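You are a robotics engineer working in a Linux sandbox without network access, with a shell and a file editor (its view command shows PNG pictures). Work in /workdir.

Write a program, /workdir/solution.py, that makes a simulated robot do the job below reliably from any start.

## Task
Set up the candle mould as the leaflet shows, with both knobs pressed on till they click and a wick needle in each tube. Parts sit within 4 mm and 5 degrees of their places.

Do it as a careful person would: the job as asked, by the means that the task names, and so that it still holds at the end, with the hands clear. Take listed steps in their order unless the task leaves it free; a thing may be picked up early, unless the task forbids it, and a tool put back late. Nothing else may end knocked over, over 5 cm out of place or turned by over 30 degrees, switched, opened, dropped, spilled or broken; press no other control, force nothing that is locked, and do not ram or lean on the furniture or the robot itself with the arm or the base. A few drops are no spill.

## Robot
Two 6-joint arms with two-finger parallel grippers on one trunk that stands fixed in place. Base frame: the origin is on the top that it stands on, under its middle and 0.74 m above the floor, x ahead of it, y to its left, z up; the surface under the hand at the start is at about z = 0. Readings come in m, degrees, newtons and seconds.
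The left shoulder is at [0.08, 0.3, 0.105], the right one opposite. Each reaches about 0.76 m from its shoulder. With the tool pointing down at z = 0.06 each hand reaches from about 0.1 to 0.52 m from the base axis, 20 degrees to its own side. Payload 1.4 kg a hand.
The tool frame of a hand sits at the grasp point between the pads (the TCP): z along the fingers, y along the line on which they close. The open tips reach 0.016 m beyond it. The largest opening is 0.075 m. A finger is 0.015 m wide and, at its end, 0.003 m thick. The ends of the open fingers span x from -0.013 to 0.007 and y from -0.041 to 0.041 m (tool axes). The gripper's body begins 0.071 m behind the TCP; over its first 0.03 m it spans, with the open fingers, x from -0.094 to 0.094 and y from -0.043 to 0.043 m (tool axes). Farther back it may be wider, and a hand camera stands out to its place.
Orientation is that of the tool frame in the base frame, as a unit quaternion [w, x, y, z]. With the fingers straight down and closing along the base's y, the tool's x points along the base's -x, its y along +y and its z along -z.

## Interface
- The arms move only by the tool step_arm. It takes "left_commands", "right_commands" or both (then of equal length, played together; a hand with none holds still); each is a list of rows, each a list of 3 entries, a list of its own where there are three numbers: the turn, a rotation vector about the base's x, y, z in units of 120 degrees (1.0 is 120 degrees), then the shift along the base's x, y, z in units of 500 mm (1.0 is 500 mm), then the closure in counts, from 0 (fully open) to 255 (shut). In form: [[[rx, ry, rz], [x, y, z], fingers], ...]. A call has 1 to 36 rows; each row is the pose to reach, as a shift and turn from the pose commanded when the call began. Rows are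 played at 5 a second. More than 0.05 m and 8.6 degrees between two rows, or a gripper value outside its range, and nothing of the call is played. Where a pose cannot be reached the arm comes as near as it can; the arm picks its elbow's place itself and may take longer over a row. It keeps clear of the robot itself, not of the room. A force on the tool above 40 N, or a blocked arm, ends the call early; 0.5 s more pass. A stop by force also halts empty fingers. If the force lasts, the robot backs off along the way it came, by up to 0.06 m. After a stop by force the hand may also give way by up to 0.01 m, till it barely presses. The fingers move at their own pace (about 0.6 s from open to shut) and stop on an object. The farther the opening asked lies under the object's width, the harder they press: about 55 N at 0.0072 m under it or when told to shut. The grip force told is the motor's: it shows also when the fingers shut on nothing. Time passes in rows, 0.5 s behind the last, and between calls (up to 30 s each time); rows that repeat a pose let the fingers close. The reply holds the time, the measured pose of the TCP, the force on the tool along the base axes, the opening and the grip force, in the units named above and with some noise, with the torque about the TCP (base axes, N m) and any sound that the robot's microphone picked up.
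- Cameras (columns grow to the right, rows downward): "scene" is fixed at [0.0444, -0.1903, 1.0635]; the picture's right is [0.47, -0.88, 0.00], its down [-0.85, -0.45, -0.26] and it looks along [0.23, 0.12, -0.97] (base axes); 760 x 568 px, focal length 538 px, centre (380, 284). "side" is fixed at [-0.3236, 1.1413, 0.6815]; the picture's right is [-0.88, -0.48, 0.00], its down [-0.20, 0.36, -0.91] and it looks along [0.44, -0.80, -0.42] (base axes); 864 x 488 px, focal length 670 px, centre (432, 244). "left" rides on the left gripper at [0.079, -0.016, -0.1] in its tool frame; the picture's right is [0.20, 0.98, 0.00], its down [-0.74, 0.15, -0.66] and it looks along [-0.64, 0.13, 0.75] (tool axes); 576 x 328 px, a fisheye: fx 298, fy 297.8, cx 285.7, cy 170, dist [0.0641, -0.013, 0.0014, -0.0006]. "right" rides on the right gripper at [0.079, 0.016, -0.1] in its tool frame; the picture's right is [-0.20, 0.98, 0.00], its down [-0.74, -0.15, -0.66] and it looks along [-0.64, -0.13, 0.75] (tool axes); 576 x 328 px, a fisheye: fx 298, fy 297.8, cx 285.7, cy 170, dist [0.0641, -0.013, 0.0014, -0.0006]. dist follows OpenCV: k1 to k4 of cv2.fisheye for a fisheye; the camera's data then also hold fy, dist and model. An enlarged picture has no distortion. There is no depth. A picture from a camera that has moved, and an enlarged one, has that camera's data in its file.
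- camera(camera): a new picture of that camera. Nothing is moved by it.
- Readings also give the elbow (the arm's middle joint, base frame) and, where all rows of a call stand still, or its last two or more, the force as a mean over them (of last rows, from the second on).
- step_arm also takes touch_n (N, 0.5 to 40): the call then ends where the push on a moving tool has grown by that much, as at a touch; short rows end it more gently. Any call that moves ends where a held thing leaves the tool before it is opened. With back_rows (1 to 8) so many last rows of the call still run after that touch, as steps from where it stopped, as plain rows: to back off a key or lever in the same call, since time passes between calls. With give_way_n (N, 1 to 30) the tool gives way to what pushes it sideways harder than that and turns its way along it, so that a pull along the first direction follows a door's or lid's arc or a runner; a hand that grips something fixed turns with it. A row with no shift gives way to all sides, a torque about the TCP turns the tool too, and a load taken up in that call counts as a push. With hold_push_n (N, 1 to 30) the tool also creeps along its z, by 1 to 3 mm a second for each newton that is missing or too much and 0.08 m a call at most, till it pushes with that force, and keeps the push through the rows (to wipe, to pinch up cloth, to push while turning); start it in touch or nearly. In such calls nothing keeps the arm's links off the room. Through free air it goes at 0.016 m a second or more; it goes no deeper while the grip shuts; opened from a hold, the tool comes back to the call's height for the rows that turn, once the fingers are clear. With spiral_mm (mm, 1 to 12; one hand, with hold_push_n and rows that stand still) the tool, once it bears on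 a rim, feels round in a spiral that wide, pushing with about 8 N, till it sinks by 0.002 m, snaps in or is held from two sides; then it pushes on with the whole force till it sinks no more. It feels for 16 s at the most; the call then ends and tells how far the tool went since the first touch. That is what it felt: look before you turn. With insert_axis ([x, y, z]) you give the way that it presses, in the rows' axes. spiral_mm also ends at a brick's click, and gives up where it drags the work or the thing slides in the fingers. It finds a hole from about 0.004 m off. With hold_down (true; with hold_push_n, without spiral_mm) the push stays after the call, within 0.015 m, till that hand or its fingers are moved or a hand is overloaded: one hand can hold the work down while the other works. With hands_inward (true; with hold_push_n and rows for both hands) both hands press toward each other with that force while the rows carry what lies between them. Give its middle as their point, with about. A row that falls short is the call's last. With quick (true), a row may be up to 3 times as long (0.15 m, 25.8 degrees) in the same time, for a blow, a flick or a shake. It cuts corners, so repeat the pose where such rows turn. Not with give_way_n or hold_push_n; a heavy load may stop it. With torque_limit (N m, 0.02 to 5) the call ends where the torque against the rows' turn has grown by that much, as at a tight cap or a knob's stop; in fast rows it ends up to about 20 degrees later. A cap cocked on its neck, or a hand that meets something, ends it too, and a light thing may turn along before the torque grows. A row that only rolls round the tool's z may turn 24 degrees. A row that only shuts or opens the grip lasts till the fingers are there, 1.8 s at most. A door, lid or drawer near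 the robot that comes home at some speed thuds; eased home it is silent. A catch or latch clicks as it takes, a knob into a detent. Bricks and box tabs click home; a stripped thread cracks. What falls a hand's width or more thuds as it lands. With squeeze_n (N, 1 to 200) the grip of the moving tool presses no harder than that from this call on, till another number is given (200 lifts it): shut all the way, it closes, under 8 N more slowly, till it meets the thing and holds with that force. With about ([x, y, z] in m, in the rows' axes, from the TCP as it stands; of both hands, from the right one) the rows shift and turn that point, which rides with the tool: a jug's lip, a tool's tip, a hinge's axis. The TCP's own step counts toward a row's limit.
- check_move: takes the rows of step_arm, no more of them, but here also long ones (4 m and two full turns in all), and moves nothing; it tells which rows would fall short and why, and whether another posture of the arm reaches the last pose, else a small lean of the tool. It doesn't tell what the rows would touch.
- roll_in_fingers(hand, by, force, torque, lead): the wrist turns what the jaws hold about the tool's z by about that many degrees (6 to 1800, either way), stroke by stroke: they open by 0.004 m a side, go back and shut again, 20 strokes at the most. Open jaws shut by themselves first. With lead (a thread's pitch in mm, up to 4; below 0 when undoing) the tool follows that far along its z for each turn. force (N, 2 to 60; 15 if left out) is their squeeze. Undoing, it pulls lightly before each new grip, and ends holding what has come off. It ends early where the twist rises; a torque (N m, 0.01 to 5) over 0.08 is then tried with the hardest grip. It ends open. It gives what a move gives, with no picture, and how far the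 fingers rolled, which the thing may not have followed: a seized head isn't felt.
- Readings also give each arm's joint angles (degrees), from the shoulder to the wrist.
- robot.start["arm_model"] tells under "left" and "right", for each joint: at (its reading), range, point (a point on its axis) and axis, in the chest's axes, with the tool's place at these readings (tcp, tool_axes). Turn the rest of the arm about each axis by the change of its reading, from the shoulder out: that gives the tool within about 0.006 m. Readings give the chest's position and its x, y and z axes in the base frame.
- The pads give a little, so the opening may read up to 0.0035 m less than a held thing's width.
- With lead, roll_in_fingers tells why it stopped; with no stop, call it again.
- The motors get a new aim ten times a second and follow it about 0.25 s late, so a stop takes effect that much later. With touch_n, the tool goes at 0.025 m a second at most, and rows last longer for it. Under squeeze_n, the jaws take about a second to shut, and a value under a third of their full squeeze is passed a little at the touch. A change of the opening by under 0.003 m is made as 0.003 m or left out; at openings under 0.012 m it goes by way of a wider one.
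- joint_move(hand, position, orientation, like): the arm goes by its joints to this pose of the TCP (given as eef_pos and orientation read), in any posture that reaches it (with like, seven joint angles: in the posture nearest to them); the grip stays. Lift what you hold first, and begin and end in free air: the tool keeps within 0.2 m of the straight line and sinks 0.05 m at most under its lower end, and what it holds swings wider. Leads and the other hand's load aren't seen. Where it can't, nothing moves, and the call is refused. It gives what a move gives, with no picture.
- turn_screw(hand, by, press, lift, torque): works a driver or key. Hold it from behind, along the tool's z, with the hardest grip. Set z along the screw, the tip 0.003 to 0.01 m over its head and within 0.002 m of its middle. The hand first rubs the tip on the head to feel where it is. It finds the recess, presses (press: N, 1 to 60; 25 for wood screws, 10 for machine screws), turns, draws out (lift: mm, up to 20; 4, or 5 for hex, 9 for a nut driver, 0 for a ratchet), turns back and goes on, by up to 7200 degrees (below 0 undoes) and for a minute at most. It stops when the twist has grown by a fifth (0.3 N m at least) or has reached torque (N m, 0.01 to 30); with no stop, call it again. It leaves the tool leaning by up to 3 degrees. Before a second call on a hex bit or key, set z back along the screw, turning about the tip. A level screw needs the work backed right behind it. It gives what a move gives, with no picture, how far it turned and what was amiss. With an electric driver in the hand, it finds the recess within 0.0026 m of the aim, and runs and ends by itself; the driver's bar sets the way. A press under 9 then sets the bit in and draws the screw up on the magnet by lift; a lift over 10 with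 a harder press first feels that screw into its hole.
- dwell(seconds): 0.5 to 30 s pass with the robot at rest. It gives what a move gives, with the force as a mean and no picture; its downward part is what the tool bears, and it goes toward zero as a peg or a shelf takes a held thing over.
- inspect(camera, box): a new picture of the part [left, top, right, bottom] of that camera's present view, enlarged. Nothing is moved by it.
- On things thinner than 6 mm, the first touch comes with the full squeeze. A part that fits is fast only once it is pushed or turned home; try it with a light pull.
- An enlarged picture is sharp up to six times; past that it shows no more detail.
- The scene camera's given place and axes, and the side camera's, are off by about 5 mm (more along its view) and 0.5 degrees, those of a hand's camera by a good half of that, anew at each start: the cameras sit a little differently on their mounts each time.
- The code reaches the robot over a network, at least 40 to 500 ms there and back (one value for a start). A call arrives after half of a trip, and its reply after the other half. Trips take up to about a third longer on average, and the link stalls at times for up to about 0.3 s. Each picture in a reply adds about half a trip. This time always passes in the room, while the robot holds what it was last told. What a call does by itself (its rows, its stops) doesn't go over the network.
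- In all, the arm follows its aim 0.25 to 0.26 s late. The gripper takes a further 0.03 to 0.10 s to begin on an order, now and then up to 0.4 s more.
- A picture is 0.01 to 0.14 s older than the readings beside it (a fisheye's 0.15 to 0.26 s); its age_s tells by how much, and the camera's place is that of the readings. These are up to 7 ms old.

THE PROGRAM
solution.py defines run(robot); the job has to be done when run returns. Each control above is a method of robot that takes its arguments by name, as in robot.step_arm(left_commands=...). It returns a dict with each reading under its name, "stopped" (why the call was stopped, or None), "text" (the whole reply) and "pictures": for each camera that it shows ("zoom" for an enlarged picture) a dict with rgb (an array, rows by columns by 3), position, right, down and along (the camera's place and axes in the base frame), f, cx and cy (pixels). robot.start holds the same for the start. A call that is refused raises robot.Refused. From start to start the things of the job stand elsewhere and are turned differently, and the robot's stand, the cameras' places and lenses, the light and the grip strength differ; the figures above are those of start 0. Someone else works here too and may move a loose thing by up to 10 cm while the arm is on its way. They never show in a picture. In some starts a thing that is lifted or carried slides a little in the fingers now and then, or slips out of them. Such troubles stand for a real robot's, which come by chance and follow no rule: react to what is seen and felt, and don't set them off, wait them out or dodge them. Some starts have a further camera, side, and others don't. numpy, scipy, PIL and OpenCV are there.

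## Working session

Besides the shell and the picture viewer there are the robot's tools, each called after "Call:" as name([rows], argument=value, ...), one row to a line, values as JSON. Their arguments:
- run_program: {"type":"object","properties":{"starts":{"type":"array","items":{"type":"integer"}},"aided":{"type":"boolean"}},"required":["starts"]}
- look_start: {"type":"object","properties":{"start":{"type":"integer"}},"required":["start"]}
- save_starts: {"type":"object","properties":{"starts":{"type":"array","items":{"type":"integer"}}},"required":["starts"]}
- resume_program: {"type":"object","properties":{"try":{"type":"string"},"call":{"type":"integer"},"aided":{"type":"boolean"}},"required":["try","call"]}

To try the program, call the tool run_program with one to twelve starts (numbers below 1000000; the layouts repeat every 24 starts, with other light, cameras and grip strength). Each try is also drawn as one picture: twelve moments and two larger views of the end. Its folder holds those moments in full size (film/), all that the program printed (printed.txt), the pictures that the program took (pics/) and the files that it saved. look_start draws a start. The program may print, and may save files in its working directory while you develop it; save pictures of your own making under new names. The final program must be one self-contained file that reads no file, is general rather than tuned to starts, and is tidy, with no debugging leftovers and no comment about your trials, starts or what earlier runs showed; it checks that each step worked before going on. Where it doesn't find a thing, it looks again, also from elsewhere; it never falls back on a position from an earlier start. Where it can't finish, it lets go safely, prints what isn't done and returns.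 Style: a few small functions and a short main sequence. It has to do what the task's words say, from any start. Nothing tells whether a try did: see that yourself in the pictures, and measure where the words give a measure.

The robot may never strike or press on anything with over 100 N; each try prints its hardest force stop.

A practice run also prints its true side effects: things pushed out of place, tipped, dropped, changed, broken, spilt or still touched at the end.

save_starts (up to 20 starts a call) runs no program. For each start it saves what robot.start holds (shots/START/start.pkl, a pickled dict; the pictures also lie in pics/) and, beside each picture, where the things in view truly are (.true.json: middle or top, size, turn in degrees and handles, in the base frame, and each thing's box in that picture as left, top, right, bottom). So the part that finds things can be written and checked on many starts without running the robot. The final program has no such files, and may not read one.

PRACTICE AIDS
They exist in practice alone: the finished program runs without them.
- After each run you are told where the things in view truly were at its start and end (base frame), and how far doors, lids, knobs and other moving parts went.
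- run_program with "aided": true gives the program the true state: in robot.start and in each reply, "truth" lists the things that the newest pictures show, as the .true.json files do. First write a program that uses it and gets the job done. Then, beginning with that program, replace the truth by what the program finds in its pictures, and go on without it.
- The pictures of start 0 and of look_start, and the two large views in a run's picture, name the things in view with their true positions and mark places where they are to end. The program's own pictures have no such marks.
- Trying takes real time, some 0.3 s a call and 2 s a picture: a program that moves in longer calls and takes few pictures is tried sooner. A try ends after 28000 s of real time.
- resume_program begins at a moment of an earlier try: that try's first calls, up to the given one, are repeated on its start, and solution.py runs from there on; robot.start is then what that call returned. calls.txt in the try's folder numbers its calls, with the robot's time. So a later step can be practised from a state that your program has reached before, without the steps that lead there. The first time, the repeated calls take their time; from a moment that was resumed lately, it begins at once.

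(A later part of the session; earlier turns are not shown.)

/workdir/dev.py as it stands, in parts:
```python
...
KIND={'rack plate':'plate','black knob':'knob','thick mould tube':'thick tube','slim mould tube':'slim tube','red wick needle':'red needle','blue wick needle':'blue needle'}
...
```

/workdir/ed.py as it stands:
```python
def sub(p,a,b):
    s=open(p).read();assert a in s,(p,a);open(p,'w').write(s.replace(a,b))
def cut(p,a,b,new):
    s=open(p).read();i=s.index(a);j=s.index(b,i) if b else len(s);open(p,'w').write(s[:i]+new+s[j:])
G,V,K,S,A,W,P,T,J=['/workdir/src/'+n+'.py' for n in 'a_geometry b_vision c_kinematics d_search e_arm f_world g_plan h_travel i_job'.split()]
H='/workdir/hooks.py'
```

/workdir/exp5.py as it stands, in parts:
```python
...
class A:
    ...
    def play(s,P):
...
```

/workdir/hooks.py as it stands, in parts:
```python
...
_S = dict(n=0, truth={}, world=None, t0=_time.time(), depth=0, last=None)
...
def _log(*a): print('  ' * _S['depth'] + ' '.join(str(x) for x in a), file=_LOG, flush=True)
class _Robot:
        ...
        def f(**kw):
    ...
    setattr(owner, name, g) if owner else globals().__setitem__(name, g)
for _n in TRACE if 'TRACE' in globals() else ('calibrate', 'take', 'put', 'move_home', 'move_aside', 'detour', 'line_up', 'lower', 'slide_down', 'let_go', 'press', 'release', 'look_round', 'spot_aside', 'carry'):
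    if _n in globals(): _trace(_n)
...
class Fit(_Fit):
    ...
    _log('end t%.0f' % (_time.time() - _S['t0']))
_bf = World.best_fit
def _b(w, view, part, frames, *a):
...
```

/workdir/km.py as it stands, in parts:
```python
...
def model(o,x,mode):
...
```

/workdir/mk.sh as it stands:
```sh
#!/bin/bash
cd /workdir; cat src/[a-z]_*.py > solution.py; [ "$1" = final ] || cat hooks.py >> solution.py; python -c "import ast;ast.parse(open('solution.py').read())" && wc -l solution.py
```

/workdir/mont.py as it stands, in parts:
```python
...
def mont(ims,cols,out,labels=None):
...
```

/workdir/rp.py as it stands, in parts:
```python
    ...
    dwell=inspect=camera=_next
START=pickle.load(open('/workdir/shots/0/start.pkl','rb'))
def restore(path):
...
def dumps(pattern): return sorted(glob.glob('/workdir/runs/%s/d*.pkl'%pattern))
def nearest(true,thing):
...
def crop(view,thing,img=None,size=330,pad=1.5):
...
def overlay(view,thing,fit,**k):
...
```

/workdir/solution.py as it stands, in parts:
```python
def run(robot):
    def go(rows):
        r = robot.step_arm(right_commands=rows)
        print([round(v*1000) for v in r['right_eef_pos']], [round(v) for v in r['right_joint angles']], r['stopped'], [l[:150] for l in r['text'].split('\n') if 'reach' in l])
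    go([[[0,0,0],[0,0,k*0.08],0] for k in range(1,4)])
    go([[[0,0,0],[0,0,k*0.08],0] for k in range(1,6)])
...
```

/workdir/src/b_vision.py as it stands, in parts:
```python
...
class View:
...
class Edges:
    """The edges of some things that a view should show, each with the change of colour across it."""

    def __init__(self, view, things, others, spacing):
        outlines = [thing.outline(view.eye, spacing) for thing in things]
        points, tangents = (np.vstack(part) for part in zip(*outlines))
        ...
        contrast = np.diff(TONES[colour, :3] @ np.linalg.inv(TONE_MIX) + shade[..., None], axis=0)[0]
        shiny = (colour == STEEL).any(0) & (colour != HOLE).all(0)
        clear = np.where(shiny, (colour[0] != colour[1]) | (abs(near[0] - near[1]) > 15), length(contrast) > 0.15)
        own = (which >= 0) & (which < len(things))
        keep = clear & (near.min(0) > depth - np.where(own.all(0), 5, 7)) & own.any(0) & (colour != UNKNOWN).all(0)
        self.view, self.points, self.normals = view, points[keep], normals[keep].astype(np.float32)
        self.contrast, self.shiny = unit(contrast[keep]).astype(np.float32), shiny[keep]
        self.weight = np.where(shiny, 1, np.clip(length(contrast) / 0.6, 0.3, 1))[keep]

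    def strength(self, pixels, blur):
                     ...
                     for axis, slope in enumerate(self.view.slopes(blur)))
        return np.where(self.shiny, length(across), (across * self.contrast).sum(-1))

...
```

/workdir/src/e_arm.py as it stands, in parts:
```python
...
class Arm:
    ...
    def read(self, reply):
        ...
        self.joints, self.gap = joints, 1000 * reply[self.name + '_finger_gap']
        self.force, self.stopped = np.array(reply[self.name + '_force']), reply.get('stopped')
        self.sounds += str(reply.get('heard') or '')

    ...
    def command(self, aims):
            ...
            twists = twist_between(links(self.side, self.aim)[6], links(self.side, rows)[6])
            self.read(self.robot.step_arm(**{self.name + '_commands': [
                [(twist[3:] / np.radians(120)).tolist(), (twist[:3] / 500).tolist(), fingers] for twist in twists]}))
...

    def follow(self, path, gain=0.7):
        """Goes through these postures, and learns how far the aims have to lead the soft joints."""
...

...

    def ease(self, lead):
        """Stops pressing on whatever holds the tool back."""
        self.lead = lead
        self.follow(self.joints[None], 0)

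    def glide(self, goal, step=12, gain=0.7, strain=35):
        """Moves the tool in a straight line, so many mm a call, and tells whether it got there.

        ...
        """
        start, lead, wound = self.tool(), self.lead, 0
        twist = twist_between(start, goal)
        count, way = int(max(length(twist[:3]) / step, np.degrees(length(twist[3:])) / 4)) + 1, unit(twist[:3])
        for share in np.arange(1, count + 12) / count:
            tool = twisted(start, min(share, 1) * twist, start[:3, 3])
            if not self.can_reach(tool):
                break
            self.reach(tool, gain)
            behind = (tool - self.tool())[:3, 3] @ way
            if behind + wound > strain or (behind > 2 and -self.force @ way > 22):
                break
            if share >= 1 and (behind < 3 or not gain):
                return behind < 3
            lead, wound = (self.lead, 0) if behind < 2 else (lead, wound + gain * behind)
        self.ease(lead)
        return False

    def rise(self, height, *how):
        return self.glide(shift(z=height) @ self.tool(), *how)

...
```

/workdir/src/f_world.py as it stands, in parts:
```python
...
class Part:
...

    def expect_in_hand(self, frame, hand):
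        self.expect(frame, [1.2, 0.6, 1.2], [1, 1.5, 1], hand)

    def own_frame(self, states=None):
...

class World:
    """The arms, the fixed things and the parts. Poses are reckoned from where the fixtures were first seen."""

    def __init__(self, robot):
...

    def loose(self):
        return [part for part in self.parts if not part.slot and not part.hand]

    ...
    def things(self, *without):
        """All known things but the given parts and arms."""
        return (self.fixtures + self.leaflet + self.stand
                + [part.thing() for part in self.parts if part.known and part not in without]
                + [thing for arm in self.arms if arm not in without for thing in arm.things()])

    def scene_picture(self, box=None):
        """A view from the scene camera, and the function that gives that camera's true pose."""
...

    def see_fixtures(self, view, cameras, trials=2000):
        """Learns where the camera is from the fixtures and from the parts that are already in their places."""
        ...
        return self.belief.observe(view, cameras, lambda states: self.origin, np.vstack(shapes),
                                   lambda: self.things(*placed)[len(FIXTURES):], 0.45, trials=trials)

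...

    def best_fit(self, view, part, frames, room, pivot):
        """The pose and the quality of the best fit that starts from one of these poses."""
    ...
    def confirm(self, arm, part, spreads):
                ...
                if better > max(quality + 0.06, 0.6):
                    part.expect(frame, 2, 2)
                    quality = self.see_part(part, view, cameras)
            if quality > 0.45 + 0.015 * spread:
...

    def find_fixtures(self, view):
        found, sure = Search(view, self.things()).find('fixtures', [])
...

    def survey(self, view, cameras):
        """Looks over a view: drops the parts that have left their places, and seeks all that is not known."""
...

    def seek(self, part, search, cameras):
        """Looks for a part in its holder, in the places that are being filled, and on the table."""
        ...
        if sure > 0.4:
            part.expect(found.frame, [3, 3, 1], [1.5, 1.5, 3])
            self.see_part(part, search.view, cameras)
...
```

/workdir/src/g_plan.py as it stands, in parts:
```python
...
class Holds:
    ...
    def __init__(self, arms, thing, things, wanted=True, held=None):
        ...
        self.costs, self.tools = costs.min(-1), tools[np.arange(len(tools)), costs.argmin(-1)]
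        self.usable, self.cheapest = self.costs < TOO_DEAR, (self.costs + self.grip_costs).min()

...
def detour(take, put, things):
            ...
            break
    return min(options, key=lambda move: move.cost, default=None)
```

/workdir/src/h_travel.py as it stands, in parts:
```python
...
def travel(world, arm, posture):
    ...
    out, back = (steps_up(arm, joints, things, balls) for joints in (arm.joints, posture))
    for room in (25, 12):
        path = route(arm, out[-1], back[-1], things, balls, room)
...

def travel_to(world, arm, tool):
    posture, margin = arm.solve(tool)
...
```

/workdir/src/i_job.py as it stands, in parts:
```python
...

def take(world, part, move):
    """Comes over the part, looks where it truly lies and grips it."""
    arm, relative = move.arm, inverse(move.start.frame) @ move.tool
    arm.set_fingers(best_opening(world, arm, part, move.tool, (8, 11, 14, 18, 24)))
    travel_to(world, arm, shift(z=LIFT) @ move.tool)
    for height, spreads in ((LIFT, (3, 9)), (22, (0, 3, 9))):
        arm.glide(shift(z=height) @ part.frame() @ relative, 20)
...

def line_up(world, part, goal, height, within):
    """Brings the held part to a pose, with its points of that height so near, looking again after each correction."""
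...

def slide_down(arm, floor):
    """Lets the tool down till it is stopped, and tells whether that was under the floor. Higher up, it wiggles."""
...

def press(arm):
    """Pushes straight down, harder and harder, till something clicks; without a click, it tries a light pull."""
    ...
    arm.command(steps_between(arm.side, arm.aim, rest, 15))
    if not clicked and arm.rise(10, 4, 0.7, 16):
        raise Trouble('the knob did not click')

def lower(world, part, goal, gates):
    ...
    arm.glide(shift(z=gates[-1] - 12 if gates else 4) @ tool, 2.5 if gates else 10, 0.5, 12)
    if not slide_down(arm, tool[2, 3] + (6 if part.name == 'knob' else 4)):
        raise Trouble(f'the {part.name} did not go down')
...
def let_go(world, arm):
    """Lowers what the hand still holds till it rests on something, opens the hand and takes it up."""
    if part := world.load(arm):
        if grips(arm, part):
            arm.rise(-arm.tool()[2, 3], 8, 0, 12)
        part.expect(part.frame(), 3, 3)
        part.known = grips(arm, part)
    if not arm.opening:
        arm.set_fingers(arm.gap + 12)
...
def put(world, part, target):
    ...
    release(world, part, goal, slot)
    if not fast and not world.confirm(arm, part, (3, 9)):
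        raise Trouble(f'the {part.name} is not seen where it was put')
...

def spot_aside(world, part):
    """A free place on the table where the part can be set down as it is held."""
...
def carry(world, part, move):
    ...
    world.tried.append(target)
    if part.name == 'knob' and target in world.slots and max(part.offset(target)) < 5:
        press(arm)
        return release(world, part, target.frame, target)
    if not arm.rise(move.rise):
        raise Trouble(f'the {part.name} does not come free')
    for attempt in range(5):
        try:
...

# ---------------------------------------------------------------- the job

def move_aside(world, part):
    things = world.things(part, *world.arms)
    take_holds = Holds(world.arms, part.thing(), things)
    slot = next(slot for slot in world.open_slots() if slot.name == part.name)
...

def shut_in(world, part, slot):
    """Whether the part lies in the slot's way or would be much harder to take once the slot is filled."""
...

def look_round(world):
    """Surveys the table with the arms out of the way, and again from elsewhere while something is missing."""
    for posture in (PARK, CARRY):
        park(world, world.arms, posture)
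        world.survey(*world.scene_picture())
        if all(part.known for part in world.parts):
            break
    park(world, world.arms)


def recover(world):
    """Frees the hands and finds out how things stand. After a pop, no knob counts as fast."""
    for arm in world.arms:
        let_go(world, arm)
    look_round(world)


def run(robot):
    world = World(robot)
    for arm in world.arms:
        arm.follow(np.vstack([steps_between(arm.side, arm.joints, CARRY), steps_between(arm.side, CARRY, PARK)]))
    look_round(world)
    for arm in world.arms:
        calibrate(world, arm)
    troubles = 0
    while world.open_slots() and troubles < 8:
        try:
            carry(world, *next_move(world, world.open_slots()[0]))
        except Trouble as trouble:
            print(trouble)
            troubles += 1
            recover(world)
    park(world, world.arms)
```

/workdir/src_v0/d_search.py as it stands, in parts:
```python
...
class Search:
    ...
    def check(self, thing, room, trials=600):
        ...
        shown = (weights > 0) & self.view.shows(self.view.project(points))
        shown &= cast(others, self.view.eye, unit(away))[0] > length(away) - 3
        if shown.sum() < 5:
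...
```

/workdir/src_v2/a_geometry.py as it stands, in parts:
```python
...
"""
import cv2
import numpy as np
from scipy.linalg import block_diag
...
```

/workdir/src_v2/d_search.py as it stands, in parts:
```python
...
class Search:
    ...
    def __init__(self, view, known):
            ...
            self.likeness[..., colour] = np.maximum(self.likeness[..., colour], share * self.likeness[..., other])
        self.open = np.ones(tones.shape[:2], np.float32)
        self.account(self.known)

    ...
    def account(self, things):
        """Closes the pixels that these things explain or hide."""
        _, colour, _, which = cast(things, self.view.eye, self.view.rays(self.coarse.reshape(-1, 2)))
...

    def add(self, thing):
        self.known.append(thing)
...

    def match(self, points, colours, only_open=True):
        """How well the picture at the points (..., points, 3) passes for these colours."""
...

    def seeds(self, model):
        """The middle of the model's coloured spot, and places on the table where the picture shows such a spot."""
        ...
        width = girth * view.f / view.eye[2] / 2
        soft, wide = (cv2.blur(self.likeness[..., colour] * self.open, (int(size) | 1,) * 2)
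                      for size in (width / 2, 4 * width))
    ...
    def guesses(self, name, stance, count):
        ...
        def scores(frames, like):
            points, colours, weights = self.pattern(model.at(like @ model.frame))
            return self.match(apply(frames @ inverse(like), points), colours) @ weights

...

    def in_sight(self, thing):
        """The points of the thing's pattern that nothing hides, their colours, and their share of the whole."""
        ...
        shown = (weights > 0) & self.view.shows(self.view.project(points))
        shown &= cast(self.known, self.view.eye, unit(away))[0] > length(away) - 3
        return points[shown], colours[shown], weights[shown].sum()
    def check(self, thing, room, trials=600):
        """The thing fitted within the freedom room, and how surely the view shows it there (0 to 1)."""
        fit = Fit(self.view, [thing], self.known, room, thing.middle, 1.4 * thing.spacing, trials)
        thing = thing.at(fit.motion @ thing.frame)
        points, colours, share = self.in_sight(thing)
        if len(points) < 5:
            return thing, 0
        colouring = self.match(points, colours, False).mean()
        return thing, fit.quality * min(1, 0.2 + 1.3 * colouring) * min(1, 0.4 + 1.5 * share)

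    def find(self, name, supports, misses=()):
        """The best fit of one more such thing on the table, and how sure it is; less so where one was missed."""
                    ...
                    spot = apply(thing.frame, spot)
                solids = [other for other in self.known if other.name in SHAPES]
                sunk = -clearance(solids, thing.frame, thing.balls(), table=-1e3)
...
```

```bash
cd /workdir
cat > /tmp/e2.py <<'EOF'
import sys; sys.path.insert(0,'/workdir')
from ed import *
# ---- edges against an unknown background may go either way
sub(V,'''        shiny = (colour == STEEL).any(0) & (colour != HOLE).all(0)
        clear = np.where(shiny, (colour[0] != colour[1]) | (abs(near[0] - near[1]) > 15), length(contrast) > 0.15)
        own = (which >= 0) & (which < len(things))
''','''        own = (which >= 0) & (which < len(things))
        beyond = length(view.eye + rays.reshape(2, -1, 3) * near[..., None] - 300 * X) > 600
        unsure = ((colour == STEEL) | (~own & ((colour == WHITE) | beyond))).any(0) & (colour != HOLE).all(0)
        clear = np.where(unsure, (colour[0] != colour[1]) | (abs(near[0] - near[1]) > 15), length(contrast) > 0.15)
''')
sub(V,'''self.contrast, self.shiny = unit(contrast[keep]).astype(np.float32), shiny[keep]
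        self.weight = np.where(shiny,''','''self.contrast, self.unsure = unit(contrast[keep]).astype(np.float32), unsure[keep]
        self.weight = np.where(unsure,''')
sub(V,'np.where(self.shiny, length','np.where(self.unsure, length')
sub(V,'''each with the change of colour across it."""''','''each with the change of colour across it.

    That change is unsure on shiny steel and against the leaflet or the room; there any change counts.
    """''')
# ---- search
sub(S,'''        self.open = np.ones(tones.shape[:2], np.float32)
''','''        self.unexplained = self.likeness.copy()
''')
cut(S,'''        """Closes the pixels''','''    def add(''','''        """Takes away the colours that these things explain or hide. Nothing on the robot is red."""
        _, colour, _, which = cast(things, self.view.eye, self.view.rays(self.coarse.reshape(-1, 2)))
        colour[np.isin(which, [k for k, thing in enumerate(things) if thing.name == 'leaflet'])] = -1
        for kind in set(colour) - {TABLE}:
            mask = cv2.dilate((colour == kind).astype(np.float32).reshape(self.coarse.shape[:2]), np.ones((3, 3)))
            share = 1 if kind < 0 else np.arange(UNKNOWN) != RED if kind == UNKNOWN else self.likeness[..., [kind]]
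            self.unexplained *= 1 - cv2.resize(mask, self.likeness.shape[1::-1])[..., None] * share

''')
cut(S,'''    def match(''','''    def seeds(''','''    def match(self, points, colours, likeness):
        """How well the picture at the points (..., points, 3) passes for these colours."""
        pixels = self.view.project(points)
        column, row = np.moveaxis(np.clip(pixels // 2, 0, self.view.size // 2 - 1).astype(int), -1, 0)
        return likeness[row, column, colours] * self.view.shows(pixels, 0)

''')
sub(S,'cv2.blur(self.likeness[..., colour] * self.open, (int(size) | 1,) * 2)','cv2.blur(self.unexplained[..., colour], (int(size) | 1,) * 2)')
sub(S,'points), colours) @ weights','points), colours, self.unexplained) @ weights')
sub(S,'self.match(points, colours, False)','self.match(points, colours, self.likeness)')
sub(S,'''    def in_sight(self, thing):''','''    def others(self, thing):
        return [other for other in self.known if other is not thing]

    def in_sight(self, thing, others):''')
sub(S,'shown &= cast(self.known, ','shown &= cast(others, ')
sub(S,'''        fit = Fit(self.view, [thing], self.known, room, thing.middle, 1.4 * thing.spacing, trials)
        thing = thing.at(fit.motion @ thing.frame)
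        points, colours, share = self.in_sight(thing)
''','''        others = self.others(thing)
        fit = Fit(self.view, [thing], others, room, thing.middle, 1.4 * thing.spacing, trials)
        thing = thing.at(fit.motion @ thing.frame)
        points, colours, share = self.in_sight(thing, others)
''')
sub(S,'''    def find(self''','''    def lacks(self, thing):
        """Whether one of the known things should be in plain sight and is not."""
        return self.in_sight(thing, self.others(thing))[2] > 0.5 and self.check(thing, freedom(2, 2))[1] < 0.25

    def find(self''')
sub(S,"solids = [other for other in self.known if other.name in SHAPES]","solids = [other for other in self.known if other.name != 'arm']")
# ---- arm
sub(A,"self.force, self.stopped = np.array(reply[self.name + '_force']), reply.get('stopped')","self.force = np.array(reply[self.name + '_force'])")
cut(A,'''            self.read(self.robot.step_arm''','''    def follow(''','''            reply = self.robot.step_arm(**{self.name + '_commands': [
                [(twist[3:] / np.radians(120)).tolist(), (twist[:3] / 500).tolist(), fingers] for twist in twists]})
            self.read(reply)
            self.aim = rows[-1]
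            if reply['stopped'] or 'out of reach' in reply['text']:
                self.aim, self.lead = self.joints, np.zeros(6)
                raise Trouble(f'the {self.name} arm {reply["stopped"] or "fell short"}')

''')
cut(A,'''    def ease(''','''    def glide(''','')
cut(A,'''        start, lead, wound = self.tool(), self.lead, 0''','''    def rise(''','''        start, lead, wound = self.tool(), self.lead, 0
        twist = twist_between(start, goal)
        count, way = int(max(length(twist[:3]) / step, np.degrees(length(twist[3:])) / 4)) + 1, unit(twist[:3])
        for share in np.arange(1, count + 12) / count:
            tool = twisted(start, min(share, 1) * twist, start[:3, 3])
            if not self.can_reach(tool):
                return False
            self.reach(tool, gain)
            behind = (tool - self.tool())[:3, 3] @ way
            if share >= 1 and behind < 3:
                return True
            if behind + wound > strain or (behind > 2 and -self.force @ way > 22) or (share >= 1 and not gain):
                break
            lead, wound = (self.lead, 0) if behind < 2 else (lead, wound + gain * behind)
        self.lead = lead
        self.reach(pose(-behind * way) @ tool, 0)
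        return False

''')
sub(A,'''            self.ease(lead)
            raise Trouble(f'the {self.name} hand''','''            self.lead = lead
            self.reach(self.tool(), 0)
            raise Trouble(f'the {self.name} hand''')
cut(T,'''    for room in (25, 12):''','''def travel_to''','''    paths = (route(arm, out[-1], back[-1], things, balls, room) for room in (25, 12, 4))
    path = next((path for path in paths if path is not None), None)
    if path is None:
        raise Trouble(f'there is no free way for the {arm.name} arm')
    arm.follow(np.vstack([out, path, back[::-1]]))


''')
# ---- world
sub(W,'''    def expect_in_hand(self, frame, hand):
        self.expect(frame, [1.2, 0.6, 1.2], [1, 1.5, 1], hand)
''','''    def expect_resting(self, frame):
        self.expect(frame, [3, 3, 1.5], [2, 2, 3])

    def expect_in_hand(self, frame, hand):
        self.expect(frame, [1.2, 0.6, 1.2], [1, 1.5, 1], hand)

    def lose(self):
        self.known, self.hand, self.slot = False, None, None
''')
cut(W,'''    def best_fit(''','''    def find_fixtures''','''    def see_better(self, part, view, cameras, quality, frames, room, pivot):
        """Seeks the part round these poses, and takes it to be there if that fits clearly better than quality."""
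        frames = list(frames) + [part.frame() @ END_FOR_END] * ('tube' in part.name)
        fits = [Fit(view, [part.model.at(frame)], self.things(part), room, pivot, part.model.spacing) for frame in frames]
        marks = [fit.quality * min(fit.seen / 100, 1) for fit in fits]
        if max(marks) < max(quality + 0.1, 0.58):
            return quality
        frame = fits[np.argmax(marks)].motion @ frames[np.argmax(marks)]
        if part.hand:
            part.expect_in_hand(inverse(part.hand.tool()) @ frame, part.hand)
        else:
            part.expect(frame, 1.5, 1.5)
        return self.see_part(part, view, cameras)

    def confirm(self, arm, part):
        """Finds the pose of a resting part with the hand's camera, and tells whether it is there or hidden."""
        view, cameras = arm.picture()
        self.see_fixtures(view, cameras)
        start = part.thing()
        shown, whole = (len(Edges(view, [start], others, 3).points) for others in (self.things(part), []))
        if shown <= 0.3 * whole:
            return True
        quality = self.see_part(part, view, cameras)
        for room in (freedom([10, 10, 1], [1, 1, 8]), freedom([6, 6, 9], 6)):
            quality = self.see_better(part, view, cameras, quality, [start.frame], room, start.middle)
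        return quality > 0

    def check_load(self, part):
        """Finds how the part lies in the fingers: as it was gripped, unless it is seen to have slid or swung."""
        arm = part.hand
        view, cameras = arm.picture()
        self.see_fixtures(view, cameras)
        part.expect_in_hand(part.rest, arm)
        quality, tool = self.see_part(part, view, cameras), arm.tool()
        frames = tool @ turn(1, [0] if quality > 0.65 else np.arange(-90, 91, 15)) @ part.rest
        self.see_better(part, view, cameras, quality, frames, freedom([8, 0.5, 8], [1, 6, 1], tool[:3, :3]), tool[:3, 3])

''')
cut(W,'''    def survey(''','''    def seek(self, part''','''    def review(self, view):
        """Gives up the parts that are gone from their places, and finds the leaflet."""
        things = {part: part.thing() for part in self.parts if part.known}
        search = Search(view, self.things(*things) + list(things.values()))
        for part, thing in things.items():
            if search.lacks(thing):
                part.lose()
        if all(map(search.lacks, self.leaflet)):
            found, sure = Search(view, self.things()[len(self.leaflet):]).find('leaflet', [])
            self.leaflet = [found] if sure > 0.35 else self.leaflet

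    def seek_missing(self, view, cameras):
        search = Search(view, self.things())
        for part in self.parts:
            if not part.known:
                self.seek(part, search, cameras)

    def survey(self):
        """Looks over the table with the scene camera."""
        view, cameras = self.scene_picture()
        if not self.fixtures:
            self.find_fixtures(view)
        if self.fixtures:
            self.see_fixtures(view, cameras)
            self.review(view)
            self.seek_missing(view, cameras)

''')
cut(W,'''    def scene_picture(''','''    def see_fixtures''','''    def scene_picture(self):
        """A view from the scene camera at twice its size, and the function that gives that camera's true pose."""
        rows, columns = (size // 2 for size in self.robot.start['pictures']['scene']['rgb'].shape[:2])
        tiles = [[self.robot.inspect(camera='scene', box=[x, y, x + columns, y + rows])['pictures']['zoom']
                  for x in (0, columns)] for y in (0, rows)]
        view = View(dict(tiles[0][0], rgb=np.vstack([np.hstack([tile['rgb'] for tile in row]) for row in tiles])))
        given = view.frame
        return view, lambda states: twisted(given, states[..., self.scene_block] @ freedom(7, 0.4), given[:3, 3])

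''')
sub(W,'''        return (self.fixtures + self.leaflet + self.stand
''','''        return (self.leaflet + self.fixtures + self.stand
''')
sub(W,'''lambda: self.things(*placed)[len(FIXTURES):], 0.45, trials=trials)''','''lambda: [thing for thing in self.things(*placed) if thing not in self.fixtures],
                                   0.45, trials=trials)''')
sub(W,"part.expect(found.frame, [3, 3, 1], [1.5, 1.5, 3])","part.expect_resting(found.frame)")
# ---- job
cut(J,'def take(','def line_up(','''def sight(world, part, move):
    """Comes down over the part, looking where it truly lies till it lies still. Gives the pose for the grip."""
    arm, relative = move.arm, inverse(move.start.frame) @ move.tool
    holds = Holds([], move.start, world.things(part, *world.arms))
    travel_to(world, arm, shift(z=LIFT) @ move.tool)
    part.expect_resting(part.frame())
    for height in [LIFT] + 8 * [22]:
        before = part.thing()
        arm.glide(shift(z=height) @ before.frame @ relative, 20)
        if not world.confirm(arm, part):
            world.misses.append(before)
            part.lose()
            raise Trouble(f'the {part.name} is not where it was')
        planned, now = holds.rate(arm, np.array([move.tool, part.frame() @ relative]))
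        if now > planned + 6 or part.offset(move.start)[1] > 15:
            raise Trouble(f'the {part.name} does not lie as planned')
        if height < LIFT and part.offset(before)[0] < 1.5:
            break
        if height < LIFT:
            part.expect_resting(part.frame())
    return part.frame() @ relative


def take(world, part, move):
    """Grips the part."""
    arm = move.arm
    arm.set_fingers(best_opening(world, arm, part, move.tool, (8, 11, 14, 18, 24)))
    tool = sight(world, part, move)
    try:
        arm.settle(shift(z=22) @ tool, 1.5, 3)
        if arm.glide(tool, 6, strain=12):
            arm.settle(tool, 1, 2)
        elif arm.miss(tool) > 3:
            raise Trouble(f'the fingers did not get round the {part.name}')
        arm.set_fingers(0)
        if not grips(arm, part):
            raise Trouble(f'the fingers missed the {part.name}')
    except Trouble:
        arm.failures.append(tool)
        raise
    part.expect_in_hand(inverse(move.grip), arm)


''')
cut(J,'def slide_down(','def press(','''def slide_down(arm, seat, slack):
    """Lets the tool down to the height of its seat, and tells whether it got that near. If not, it wiggles."""
    for push in (7, 12, 12):
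        arm.rise(seat - push - arm.tool()[2, 3], 4, 0, 12)
        if arm.tool()[2, 3] < seat + slack:
            return True
        angles = np.arange(13) * np.pi / 3
        arm.follow(arm.solve(shift(4 * np.cos(angles), 4 * np.sin(angles), -7) @ arm.tool())[0], 0)
    return False


''')
sub(J,'''    if not clicked and arm.rise(10, 4, 0.7, 16):
        raise''','''    loose, arm.sounds = not clicked and arm.rise(10, 4, 0.7, 16), ''
    if loose:
        raise''')
sub(J,"slide_down(arm, tool[2, 3] + (6 if part.name == 'knob' else 4))","slide_down(arm, tool[2, 3], 6 if part.name == 'knob' else 4)")
sub(J,'''    part.expect(frame, 2, 2)
    part.slot = slot''','''    part.expect_resting(frame)
    part.slot = slot''')
sub(J,'''        part.expect(part.frame(), 3, 3)
        part.known = grips(arm, part)
''','''            part.expect_resting(part.frame())
        else:
            part.lose()
''')
sub(J,'''    if part := world.load(arm):
        if grips''','''    if part := world.load(arm):
        if grips''')
cut(J,'''    if not fast and not world.confirm''','''def spot_aside''','''    if not fast and not world.confirm(arm, part):
        raise Trouble(f'the {part.name} is not seen where it was put')
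    if slot and not part.sits_in(slot):
        part.slot = None
        raise Trouble(f'the {part.name} does not sit right')


''')
sub(W,'''

class World:''','''
    def sits_in(self, slot):
        """Whether the part is all the way down in the slot, whose holes leave it a little play."""
        return abs(self.thing().middle - slot.middle)[2] < 4.5 and max(self.offset(slot)) < 7


class World:''')
sub(J,'''    try:
        take(world, part, move)
    except Trouble:
        arm.failures.append(move.tool)
        raise
    world.tried''','''    take(world, part, move)
    world.tried''')
sub(J,"target in world.slots and max(part.offset(target)) < 5:","target in world.slots and part.sits_in(target):")
sub(J,'''    if not arm.rise(move.rise):
''','''    if not arm.rise(move.rise):
        arm.failures.append(move.tool)
''')
cut(J,'def shut_in(',None,'''def distance(part, thing):
    return clearance([thing], part.frame(), part.model.balls(), 150, -1e3)


def shut_in(world, part, slot):
    """Whether the part lies in the slot's way or would be much harder to take once the slot is filled."""
    if part.name == slot.name or distance(part, slot) > 100:
        return False
    things = world.things(part, *world.arms)
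    now, later = (Holds(world.arms, part.thing(), others).cheapest for others in (things, things + [slot]))
    return now < TOO_DEAR and (distance(part, slot) < 5 or later > now + DEAR)


def next_move(world, slot):
    """The part to move next so as to fill the slot, and its move."""
    if not world.loose(slot.name):
        search_by_hand(world, slot.name)
    for part in world.loose():
        if shut_in(world, part, slot) and (move := move_aside(world, part)):
            return part, move
    parts = world.loose(slot.name)
    wanted, move = move_home(world, [part for part in parts if distance(part, slot) < 0] or parts, slot)
    if move.cost < 2 * TOO_DEAR:
        return wanted, move
    for part in sorted(world.loose(), key=lambda part: distance(part, wanted.thing())):
        if part is not wanted and distance(part, wanted.thing()) < 60 and (move := move_aside(world, part)):
            return part, move
    raise Trouble(f'there is no way to hold the {slot.name}')


def recover(world):
    """Frees the hands and finds out how things stand."""
    for arm in world.arms:
        let_go(world, arm)
    look_round(world)


def heed_pops(world):
    """After a pop, no knob counts as fast."""
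    for arm in world.arms:
        for part in world.parts:
            if part.name == 'knob' and 'pop' in arm.sounds:
                part.slot = None
        arm.sounds = ''


def assemble(world):
    """Fills the slots in their order. It looks round after each trouble and at the end."""
    troubled, patience, fewest = False, PATIENCE, len(STEPS)
    while patience:
        try:
            heed_pops(world)
            if troubled or not world.open_slots():
                recover(world)
            if not world.open_slots():
                return
            troubled = False
            carry(world, *next_move(world, world.open_slots()[0]))
        except Trouble as trouble:
            print(trouble)
            troubled = True
        patience = PATIENCE if len(world.open_slots()) < fewest else patience - 1
        fewest = min(fewest, len(world.open_slots()))


def run(robot):
    world = World(robot)
    try:
        prepare(world)
        assemble(world)
    except Trouble as trouble:
        print(trouble)
    for arm in world.arms:
        with suppress(Trouble):
            let_go(world, arm)
        with suppress(Trouble):
            park(world, [arm])
    missing = [slot.name for slot in world.open_slots()] if world.slots else KIT
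    print('Not in place: ' + ', '.join(missing) if missing else 'The candle mould is set up.')
''')
sub(J,'''# ---------------------------------------------------------------- the job
''','''# ---------------------------------------------------------------- the job

PATIENCE = 10  # so many moves and troubles in a row may pass without one more part coming home

''')
sub(G,'import cv2\n','from contextlib import suppress\n\nimport cv2\n')
sub(W,'''    def loose(self):
        return [part for part in self.parts if not part.slot and not part.hand]''','''    def loose(self, name=None):
        """The known parts, or those of one kind, that are neither held nor home."""
        return [part for part in self.parts if part.known and not part.slot and not part.hand and name in (None, part.name)]''')
sub(P,"    return min(options, key=lambda move: move.cost, default=None)","    return min((move for move in options if move.cost < 2 * TOO_DEAR), key=lambda move: move.cost, default=None)")
sub(P,"self.usable, self.cheapest = self.costs < TOO_DEAR, (self.costs + self.grip_costs).min()","self.usable, self.cheapest = self.costs < TOO_DEAR, (self.costs + self.grip_costs).min(initial=np.inf)")
open(T,'a').write('''

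def look_round(world):
    """Surveys the table with the arms out of the way, and with the arms elsewhere while something is missing."""
    for posture in (PARK, CARRY):
        park(world, world.arms, posture)
        world.survey()
        if all(part.known for part in world.parts):
            break
    park(world, world.arms)


def search_by_hand(world, name):
    """Looks over the table with the hands' cameras till such a part is found."""
    for arm in world.arms:
        park(world, world.arms)
        for x, y in ((200, 60), (470, 60), (470, 350), (230, 400)):
            for posture in viewpoints(world, arm, np.array([[x, -arm.side * y, 0]]), 1):
                travel(world, arm, posture)
                picture = arm.picture()
                world.see_fixtures(*picture)
                world.seek_missing(*picture)
                if world.loose(name):
                    return
    raise Trouble(f'no {name} is found')


def prepare(world):
    """Swings the arms aside, finds the things and locates both hands among them."""
    for arm in world.arms:
        arm.follow(np.vstack([steps_between(arm.side, arm.joints, CARRY), steps_between(arm.side, CARRY, PARK)]))
    look_round(world)
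    if not world.fixtures:
        raise Trouble('the base of the rack is not found')
    for arm in world.arms:
        calibrate(world, arm)
''')
s=open(H).read()
s=s[:s.index('_bf = World.best_fit')]
s=s.replace("'look_round', 'spot_aside'","'look_round', 'search_by_hand', 'spot_aside'")
s+='''_rv = World.review
def _r(w, view):
    k = [p for p in w.parts if p.known]; l = list(w.leaflet); _rv(w, view)
    if [p for p in k if not p.known]: _log('lost', [p.name for p in k if not p.known])
    if l != w.leaflet or not l: _log('leaflet', [t.middle for t in w.leaflet], [t['centre'] for t in _S['last'] or [] if 'leaflet' in t['name']])
World.review = _r
'''
open(H,'w').write(s)
EOF
python /tmp/e2.py && ./mk.sh && cat > /tmp/t4.py <<'EOF'
import sys; sys.path.insert(0,'/workdir')
from rp import *
import rp
from multiprocessing import Pool
def one(f):
    name,w,args,true=restore(f)
    if name=='scene_picture': return
    part=args[0] if name=='check_load' else args[1]
    log=[];sp=w.see_part
    def see(*a):
        q=sp(*a);t=nearest(true,part.thing());log.append((q,)+(tuple(part.offset(t)) if t else (np.nan,np.nan)));return q
    w.see_part=see
    if name=='confirm' and len(args[2])==2: part.expect_resting(part.frame())
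    r=getattr(w,name)(*args[:2])
    return f.split('/')[3][4:]+'/'+f[-7:-4],name,part.name,r,log
if __name__=='__main__':
    with Pool(2) as p: R=[o for o in p.map(one,dumps(sys.argv[1]),4) if o]
    pickle.dump(R,open('/tmp/R.pkl','wb'))
    for name in ('confirm','check_load'):
        for k in GRIPS:
            L=np.array([r[4][-1] for r in R if r[1]==name and r[2]==k and r[4]])
            if len(L): print(name,k,len(L),'q',np.percentile(L[:,0],[0,10,50]),'mm',np.nanpercentile(L[:,1],[50,90,100]),'deg',np.nanpercentile(L[:,2],[50,90,100]))
    for r in R:
        if len(r[4])>1 or (r[4] and (r[4][-1][0]==0 or r[4][-1][1]>4)): print(*r[:4],np.round(r[4],2).tolist())
EOF
export OMP_NUM_THREADS=1 OPENBLAS_NUM_THREADS=1; time python /tmp/t4.py '020_*'
```

```text
1820 solution.py
confirm plate 18 q [0.97 0.98 0.99] mm [0.47 0.92 1.07] deg [ 0.33 13.5  16.75]
confirm knob 25 q [0.   0.73 0.97] mm [ 0.99  2.47 55.05] deg [0.2  0.4  0.66]
confirm thick tube 68 q [0.   0.67 0.85] mm [ 1.47  2.82 14.7 ] deg [  0.78 179.45 179.93]
confirm slim tube 36 q [0.69 0.73 0.8 ] mm [1.21 1.74 2.14] deg [0.83 1.23 3.28]
confirm red needle 44 q [0.   0.17 0.82] mm [ 1.32  2.01 25.  ] deg [  1.04   4.54 134.86]
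confirm blue needle 18 q [0.61 0.73 0.87] mm [0.65 1.49 2.1 ] deg [2.05 2.35 2.52]
check_load plate 20 q [0.82 0.86 0.91] mm [0.76 1.09 1.48] deg [ 0.44  4.16 16.93]
check_load knob 43 q [0.67 0.78 0.91] mm [1.35 1.96 2.38] deg [0.27 1.09 2.21]
check_load thick tube 87 q [0.57 0.78 0.9 ] mm [1.12 2.09 8.53] deg [  0.92   2.54 179.47]
check_load slim tube 58 q [0.7  0.78 0.86] mm [1.   1.52 2.49] deg [0.65 1.32 2.36]
check_load red needle 65 q [0.   0.59 0.82] mm [2.8  3.75 4.74] deg [  1.     2.84 140.04]
check_load blue needle 29 q [0.6  0.71 0.78] mm [1.12 1.91 2.34] deg [1.42 2.71 4.16]
start0/027 confirm thick tube True [[0.61, 12.8, 179.58], [0.89, 1.5, 0.32]]
start0/030 confirm thick tube True [[0.77, 0.13, 0.29], [0.91, 0.96, 0.25]]
start0/041 confirm thick tube True [[0.67, 2.17, 1.05], [0.68, 1.99, 1.04]]
start0/073 confirm red needle False [[0.0, 1.19, 1.09]]
start0/076 confirm red needle False [[0.0, 25.0, 5.18]]
start0/078 confirm red needle True [[0.0, 12.53, 1.89], [0.63, 0.4, 0.99]]
start12/027 confirm thick tube True [[0.0, 7.72, 174.3], [0.69, 1.8, 0.54]]
start12/042 confirm thick tube True [[0.51, 15.05, 4.26], [0.93, 1.98, 0.66]]
start12/043 confirm thick tube True [[0.54, 4.08, 5.01], [0.9, 2.35, 0.97]]
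start12/045 confirm thick tube True [[0.54, 25.67, 177.76], [0.88, 1.76, 1.38]]
start12/084 check_load red needle None [[0.87, 4.41, 1.12]]
start12/085 check_load red needle None [[0.88, 4.58, 1.14]]
start2/070 check_load red needle None [[0.84, 4.74, 1.09]]
start2/071 check_load red needle None [[0.85, 4.41, 0.86]]
start2/079 check_load red needle None [[0.0, 3.03, 1.37]]
start2/080 check_load red needle None [[0.0, 3.49, 1.04]]
start2/081 check_load red needle None [[0.0, 3.41, 1.04]]
start2/082 check_load red needle None [[0.0, 3.34, 1.03]]
start2/083 check_load red needle None [[0.0, 3.37, 1.03]]
start2/086 confirm red needle False [[0.0, 14.65, 1.65]]
start2/090 confirm red needle False [[0.0, 1.14, 0.35]]
start2/110 confirm thick tube True [[0.62, 1.43, 0.62], [0.61, 1.15, 0.82]]
start2/119 confirm thick tube True [[0.64, 4.73, 1.34]]
start3/021 confirm knob False [[0.0, 55.05, 0.24]]
start3/037 confirm thick tube False [[0.0, 7.06, 2.29]]
start3/038 check_load thick tube None [[0.57, 8.53, 2.46]]
start3/039 check_load thick tube None [[0.8, 3.06, 2.06], [0.95, 1.58, 1.89]]
start3/072 check_load red needle None [[0.0, 4.71, 1.19], [0.6, 2.87, 3.65]]
start5/026 confirm thick tube True [[0.0, 16.22, 180.0], [0.76, 1.04, 179.49]]
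start5/047 confirm thick tube True [[0.0, 21.96, 4.57], [0.72, 14.7, 174.72]]
start5/049 confirm thick tube True [[0.62, 10.36, 175.54]]
start5/050 confirm thick tube True [[0.0, 14.78, 177.46], [0.72, 9.32, 170.45]]
start5/092 confirm red needle False [[0.0, 1.0, 0.0]]
start9/045 check_load slim tube None [[0.5, 23.5, 1.38], [0.9, 1.32, 2.36]]
start9/058 confirm slim tube True [[0.69, 0.81, 0.56], [0.82, 0.69, 0.82]]
real	2m11.513s
user	4m3.598s
sys	0m15.297s
```

```bash
cd /workdir && cat > sv.py <<'EOF'
"""sv.py RUN_start/NNN ...: replay these looks and draw the last accepted fit"""
import sys
from rp import *
import rp
ims=[];labs=[]
for a in sys.argv[1:]:
    name,w,args,true=restore('/workdir/runs/%s/d%03d.pkl'%(a.split('/')[0],int(a.split('/')[1])))
    part=args[0] if name=='check_load' else args[1]
    sp=w.see_part;V=[]
    def see(p,view,cam):
        q=sp(p,view,cam);V.append((view,q));return q
    w.see_part=see
    if name=='confirm' and len(args)>2 and len(args[2])==2: part.expect_resting(part.frame())
    getattr(w,name)(*args[:2]);view,q=V[-1];t=part.thing()
    fit=Fit(view,[t],w.things(part),freedom(0.3,0.2),t.middle,t.spacing,0)
    ims+=[crop(view,t,pad=1.3)[0],overlay(view,t,fit,pad=1.3)];labs+=[a[4:],'q%.2f'%q]
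mont(ims,min(6,len(ims)),'/workdir/pics/v.png',labs)
EOF
python sv.py 020_start5/26 020_start5/47 020_start5/49 020_start5/50 020_start3/37 020_start3/38 020_start2/90 020_start5/92 020_start3/72
```

```text
(no output)
```

View /workdir/pics/v.png

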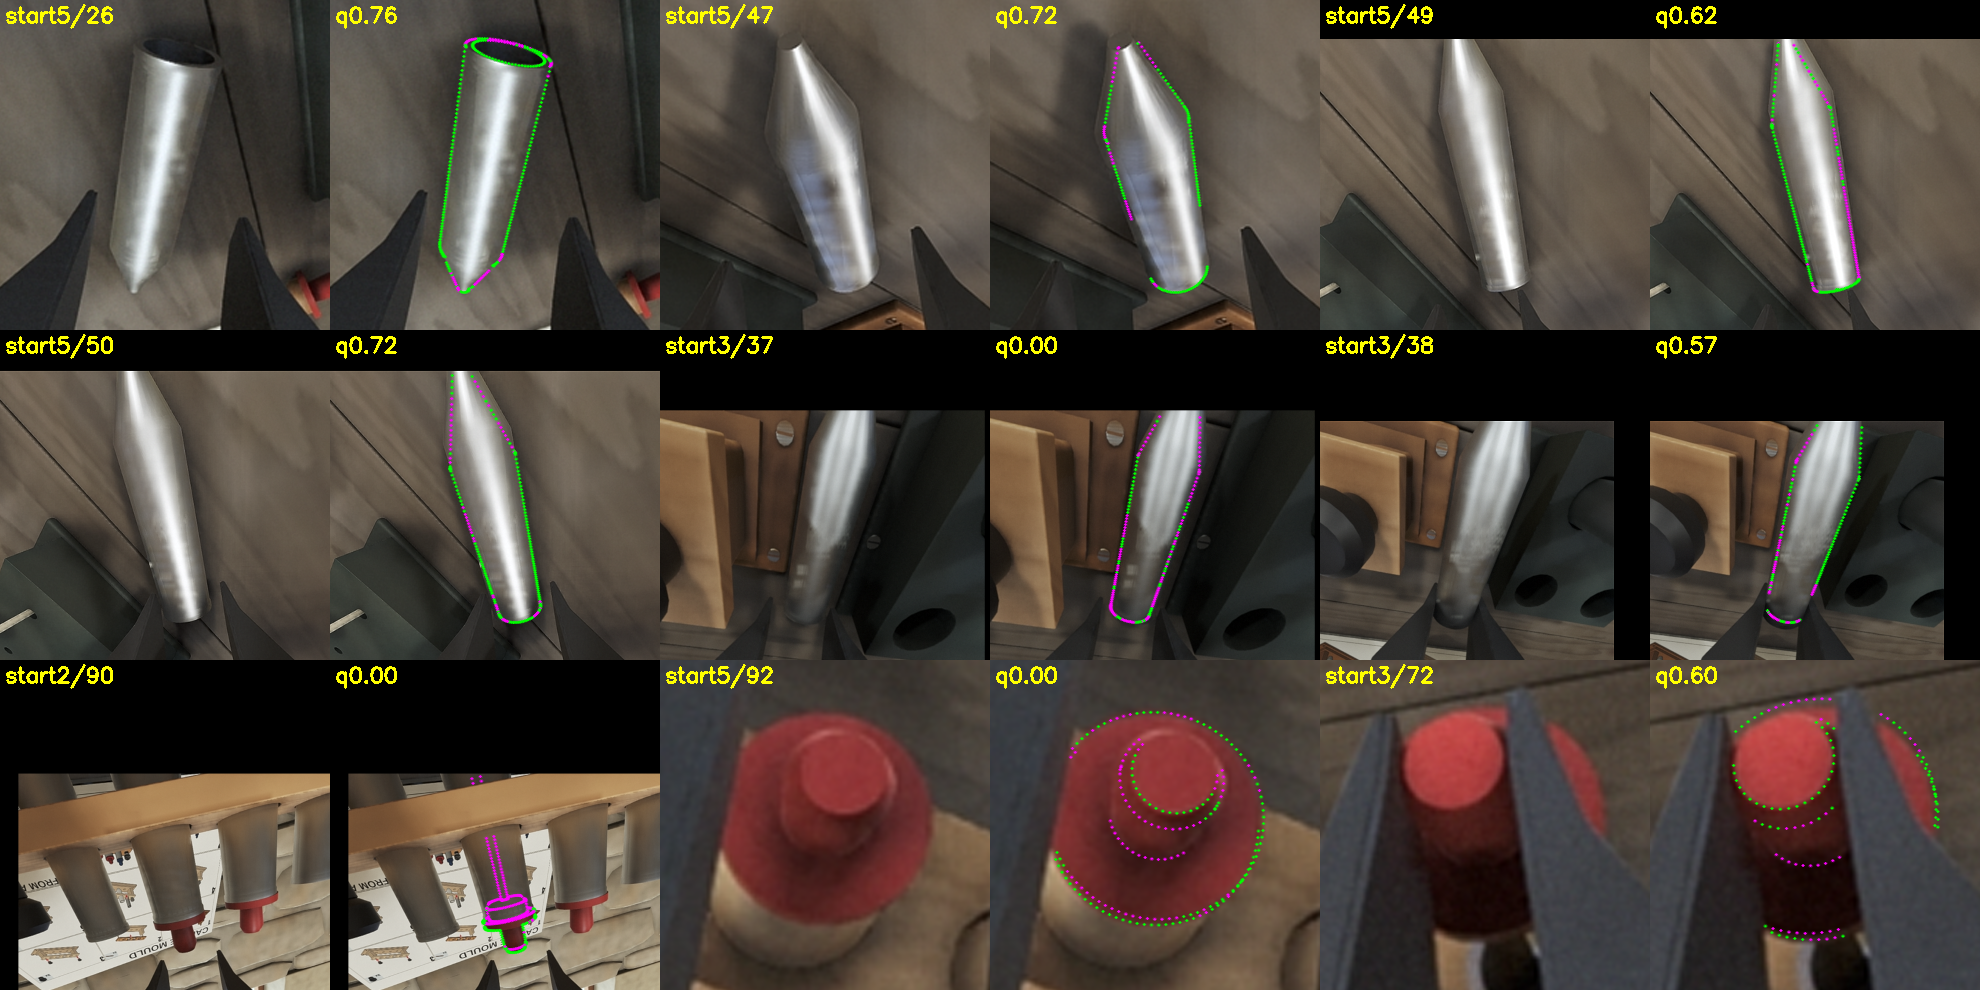

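```bash
cd /workdir && cat > tv.py <<'EOF'
"""tv.py build PATTERN: cache hand looks (view, true thing, others); tv.py test KIND: fit from perturbed true poses"""
import sys,os
from rp import *
from multiprocessing import Pool
def build(f):
    out='/workdir/cache/'+f.split('/')[3]+'_'+f[-7:-4]+'.pkl'
    if os.path.exists(out): return
    name,w,args,true=restore(f)
    if name=='scene_picture': return
    part=args[0] if name=='check_load' else args[1];arm=part.hand or args[0]
    view,cam=arm.picture();ok=w.see_fixtures(view,cam);view.frame=cam(w.belief.mean)
    t=nearest(true,part.thing())
    if t is None or length(t.middle-part.thing().middle)>30: return
    if t.axis@part.thing().axis<-0.9 and (abs(t.axis[2])<0.3) and ('start5' in f or 'start12' in f) and not (f.endswith('start12/d027.pkl') or f.endswith('start12/d045.pkl')): t=t.at(t.frame@shift(z=t.most[2])@UPENDED)
    pickle.dump(dict(rgb=view.rgb,f=view.f,centre=view.centre,frame=view.frame,name=part.name,true=t.frame,held=bool(part.hand),slot=bool(part.slot),tool=arm.tool(),ok=ok,
        others=[(o.name,o.frame,o.shape) for o in w.things(part)]),open(out,'wb'))
def loadv(f):
    d=pickle.load(open(f,'rb'));F=d['frame']
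    v=View(dict(rgb=d['rgb'],f=d['f'],cx=d['centre'][0]+.5,cy=d['centre'][1]+.5,position=F[:3,3]/1000,right=F[:3,0],down=F[:3,1],along=F[:3,2]))
    return d,v,Thing(d['name'],d['true']),[Thing(*o) for o in d['others']]
def test(f):
    d,v,t,others=loadv(f)
    if sys.argv[2] not in d['name']: return
    R=np.random.default_rng(1);out=[]
    room=freedom([8,.5,8],[1,6,1],d['tool'][:3,:3]) if d['held'] else freedom([2,2,5],3) if d['slot'] else freedom([8,8,1.5],[1.5,1.5,6])
    pivot=d['tool'][:3,3] if d['held'] else t.middle
    q0=Fit(v,[t],others,freedom(1.2,.8),t.middle,t.spacing).quality
    for k in range(3):
        s=t.at(twisted(t.frame,R.normal(size=6)@room*.8,pivot))
        fit=Fit(v,[s],others,room,pivot if d['held'] else s.middle,t.spacing);e=s.at(fit.motion@s.frame)
        out.append((length(e.middle-t.middle),np.degrees(np.arccos(min(1,abs(e.axis@t.axis)))),fit.quality))
    s=t.at(shift(*(unit(np.cross(t.axis,t.middle-v.eye)+1e-3)*70))@t.frame)
    fit=Fit(v,[s],others+[t.at(shift(z=-1e3))],freedom([5,5,1.5],3),s.middle,t.spacing)
    return os.path.basename(f)[:-4],d['held'],d['slot'],q0,np.array(out),fit.quality*min(fit.seen/100,1)
if __name__=='__main__':
    os.makedirs('cache',exist_ok=True)
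    with Pool(2) as p:
        if sys.argv[1]=='build': p.map(build,dumps(sys.argv[2]),4)
        else:
            R=[r for r in p.map(test,sorted(glob.glob('cache/*.pkl')),4) if r]
            for lab,sel in (('table',lambda r:not r[1] and not r[2]),('held',lambda r:r[1]),('slot',lambda r:r[2])):
                S=[r for r in R if sel(r)];E=np.vstack([r[4] for r in S])
                print(lab,len(S),'q0',np.percentile([r[3] for r in S],[0,10,50]),'mm',np.percentile(E[:,0],[50,90]),'deg',np.percentile(E[:,1],[50,90]),'bad %d'%(E[:,0]>5).sum(),'bad&q>.58 %d'%((E[:,0]>5)&(E[:,2]>.58)).sum(),'decoy q',np.percentile([r[5] for r in S],[50,90,100]))
            if len(sys.argv)>3: print([(r[0][4:],int((r[4][:,0]>5).sum())) for r in R if (r[4][:,0]>5).any()])
EOF
export OMP_NUM_THREADS=1 OPENBLAS_NUM_THREADS=1; python tv.py build '020_*'; ls cache | wc -l; time python tv.py test tube v
```

```text
511
table 77 q0 [0.3  0.71 0.83] mm [1.57 3.07] deg [0.7  1.58] bad 10 bad&q>.58 1 decoy q [0.16 0.46 0.85]
held 145 q0 [0.26 0.78 0.9 ] mm [ 1.62 10.63] deg [1.41 4.54] bad 98 bad&q>.58 62 decoy q [0.29 0.41 0.51]
slot 27 q0 [0.57 0.78 0.88] mm [1.72 2.93] deg [1.08 3.42] bad 2 bad&q>.58 1 decoy q [0.25 0.4  0.58]
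[('start0_031', 3), ('start0_035', 3), ('start0_038', 3), ('start0_039', 2), ('start0_044', 3), ('start0_045', 1), ('start0_046', 1), ('start0_051', 3), ('start0_052', 3), ('start0_053', 3), ('start0_057', 1), ('start0_058', 2), ('start0_059', 3), ('start0_061', 2), ('start12_031', 3), ('start12_035', 2), ('start12_049', 3), ('start12_053', 1), ('start12_054', 1), ('start2_031', 3), ('start2_032', 3), ('start2_039', 3), ('start2_040', 1), ('start2_044', 1), ('start2_054', 2), ('start2_108', 1), ('start2_116', 1), ('start2_121', 3), ('start2_126', 1), ('start3_031', 1), ('start3_037', 2), ('start3_038', 2), ('start3_057', 2), ('start3_058', 1), ('start5_010', 1), ('start5_011', 1), ('start5_012', 3), ('start5_024', 1), ('start5_025', 2), ('start5_040', 2), ('start5_047', 3), ('start5_057', 2), ('start5_067', 1), ('start5_069', 3), ('start9_030', 3), ('start9_038', 3), ('start9_047', 1), ('start9_053', 3), ('start9_054', 2), ('start9_055', 3), ('start9_056', 3), ('start9_057', 3)]
real	0m42.631s
user	1m19.598s
sys	0m3.090s
```

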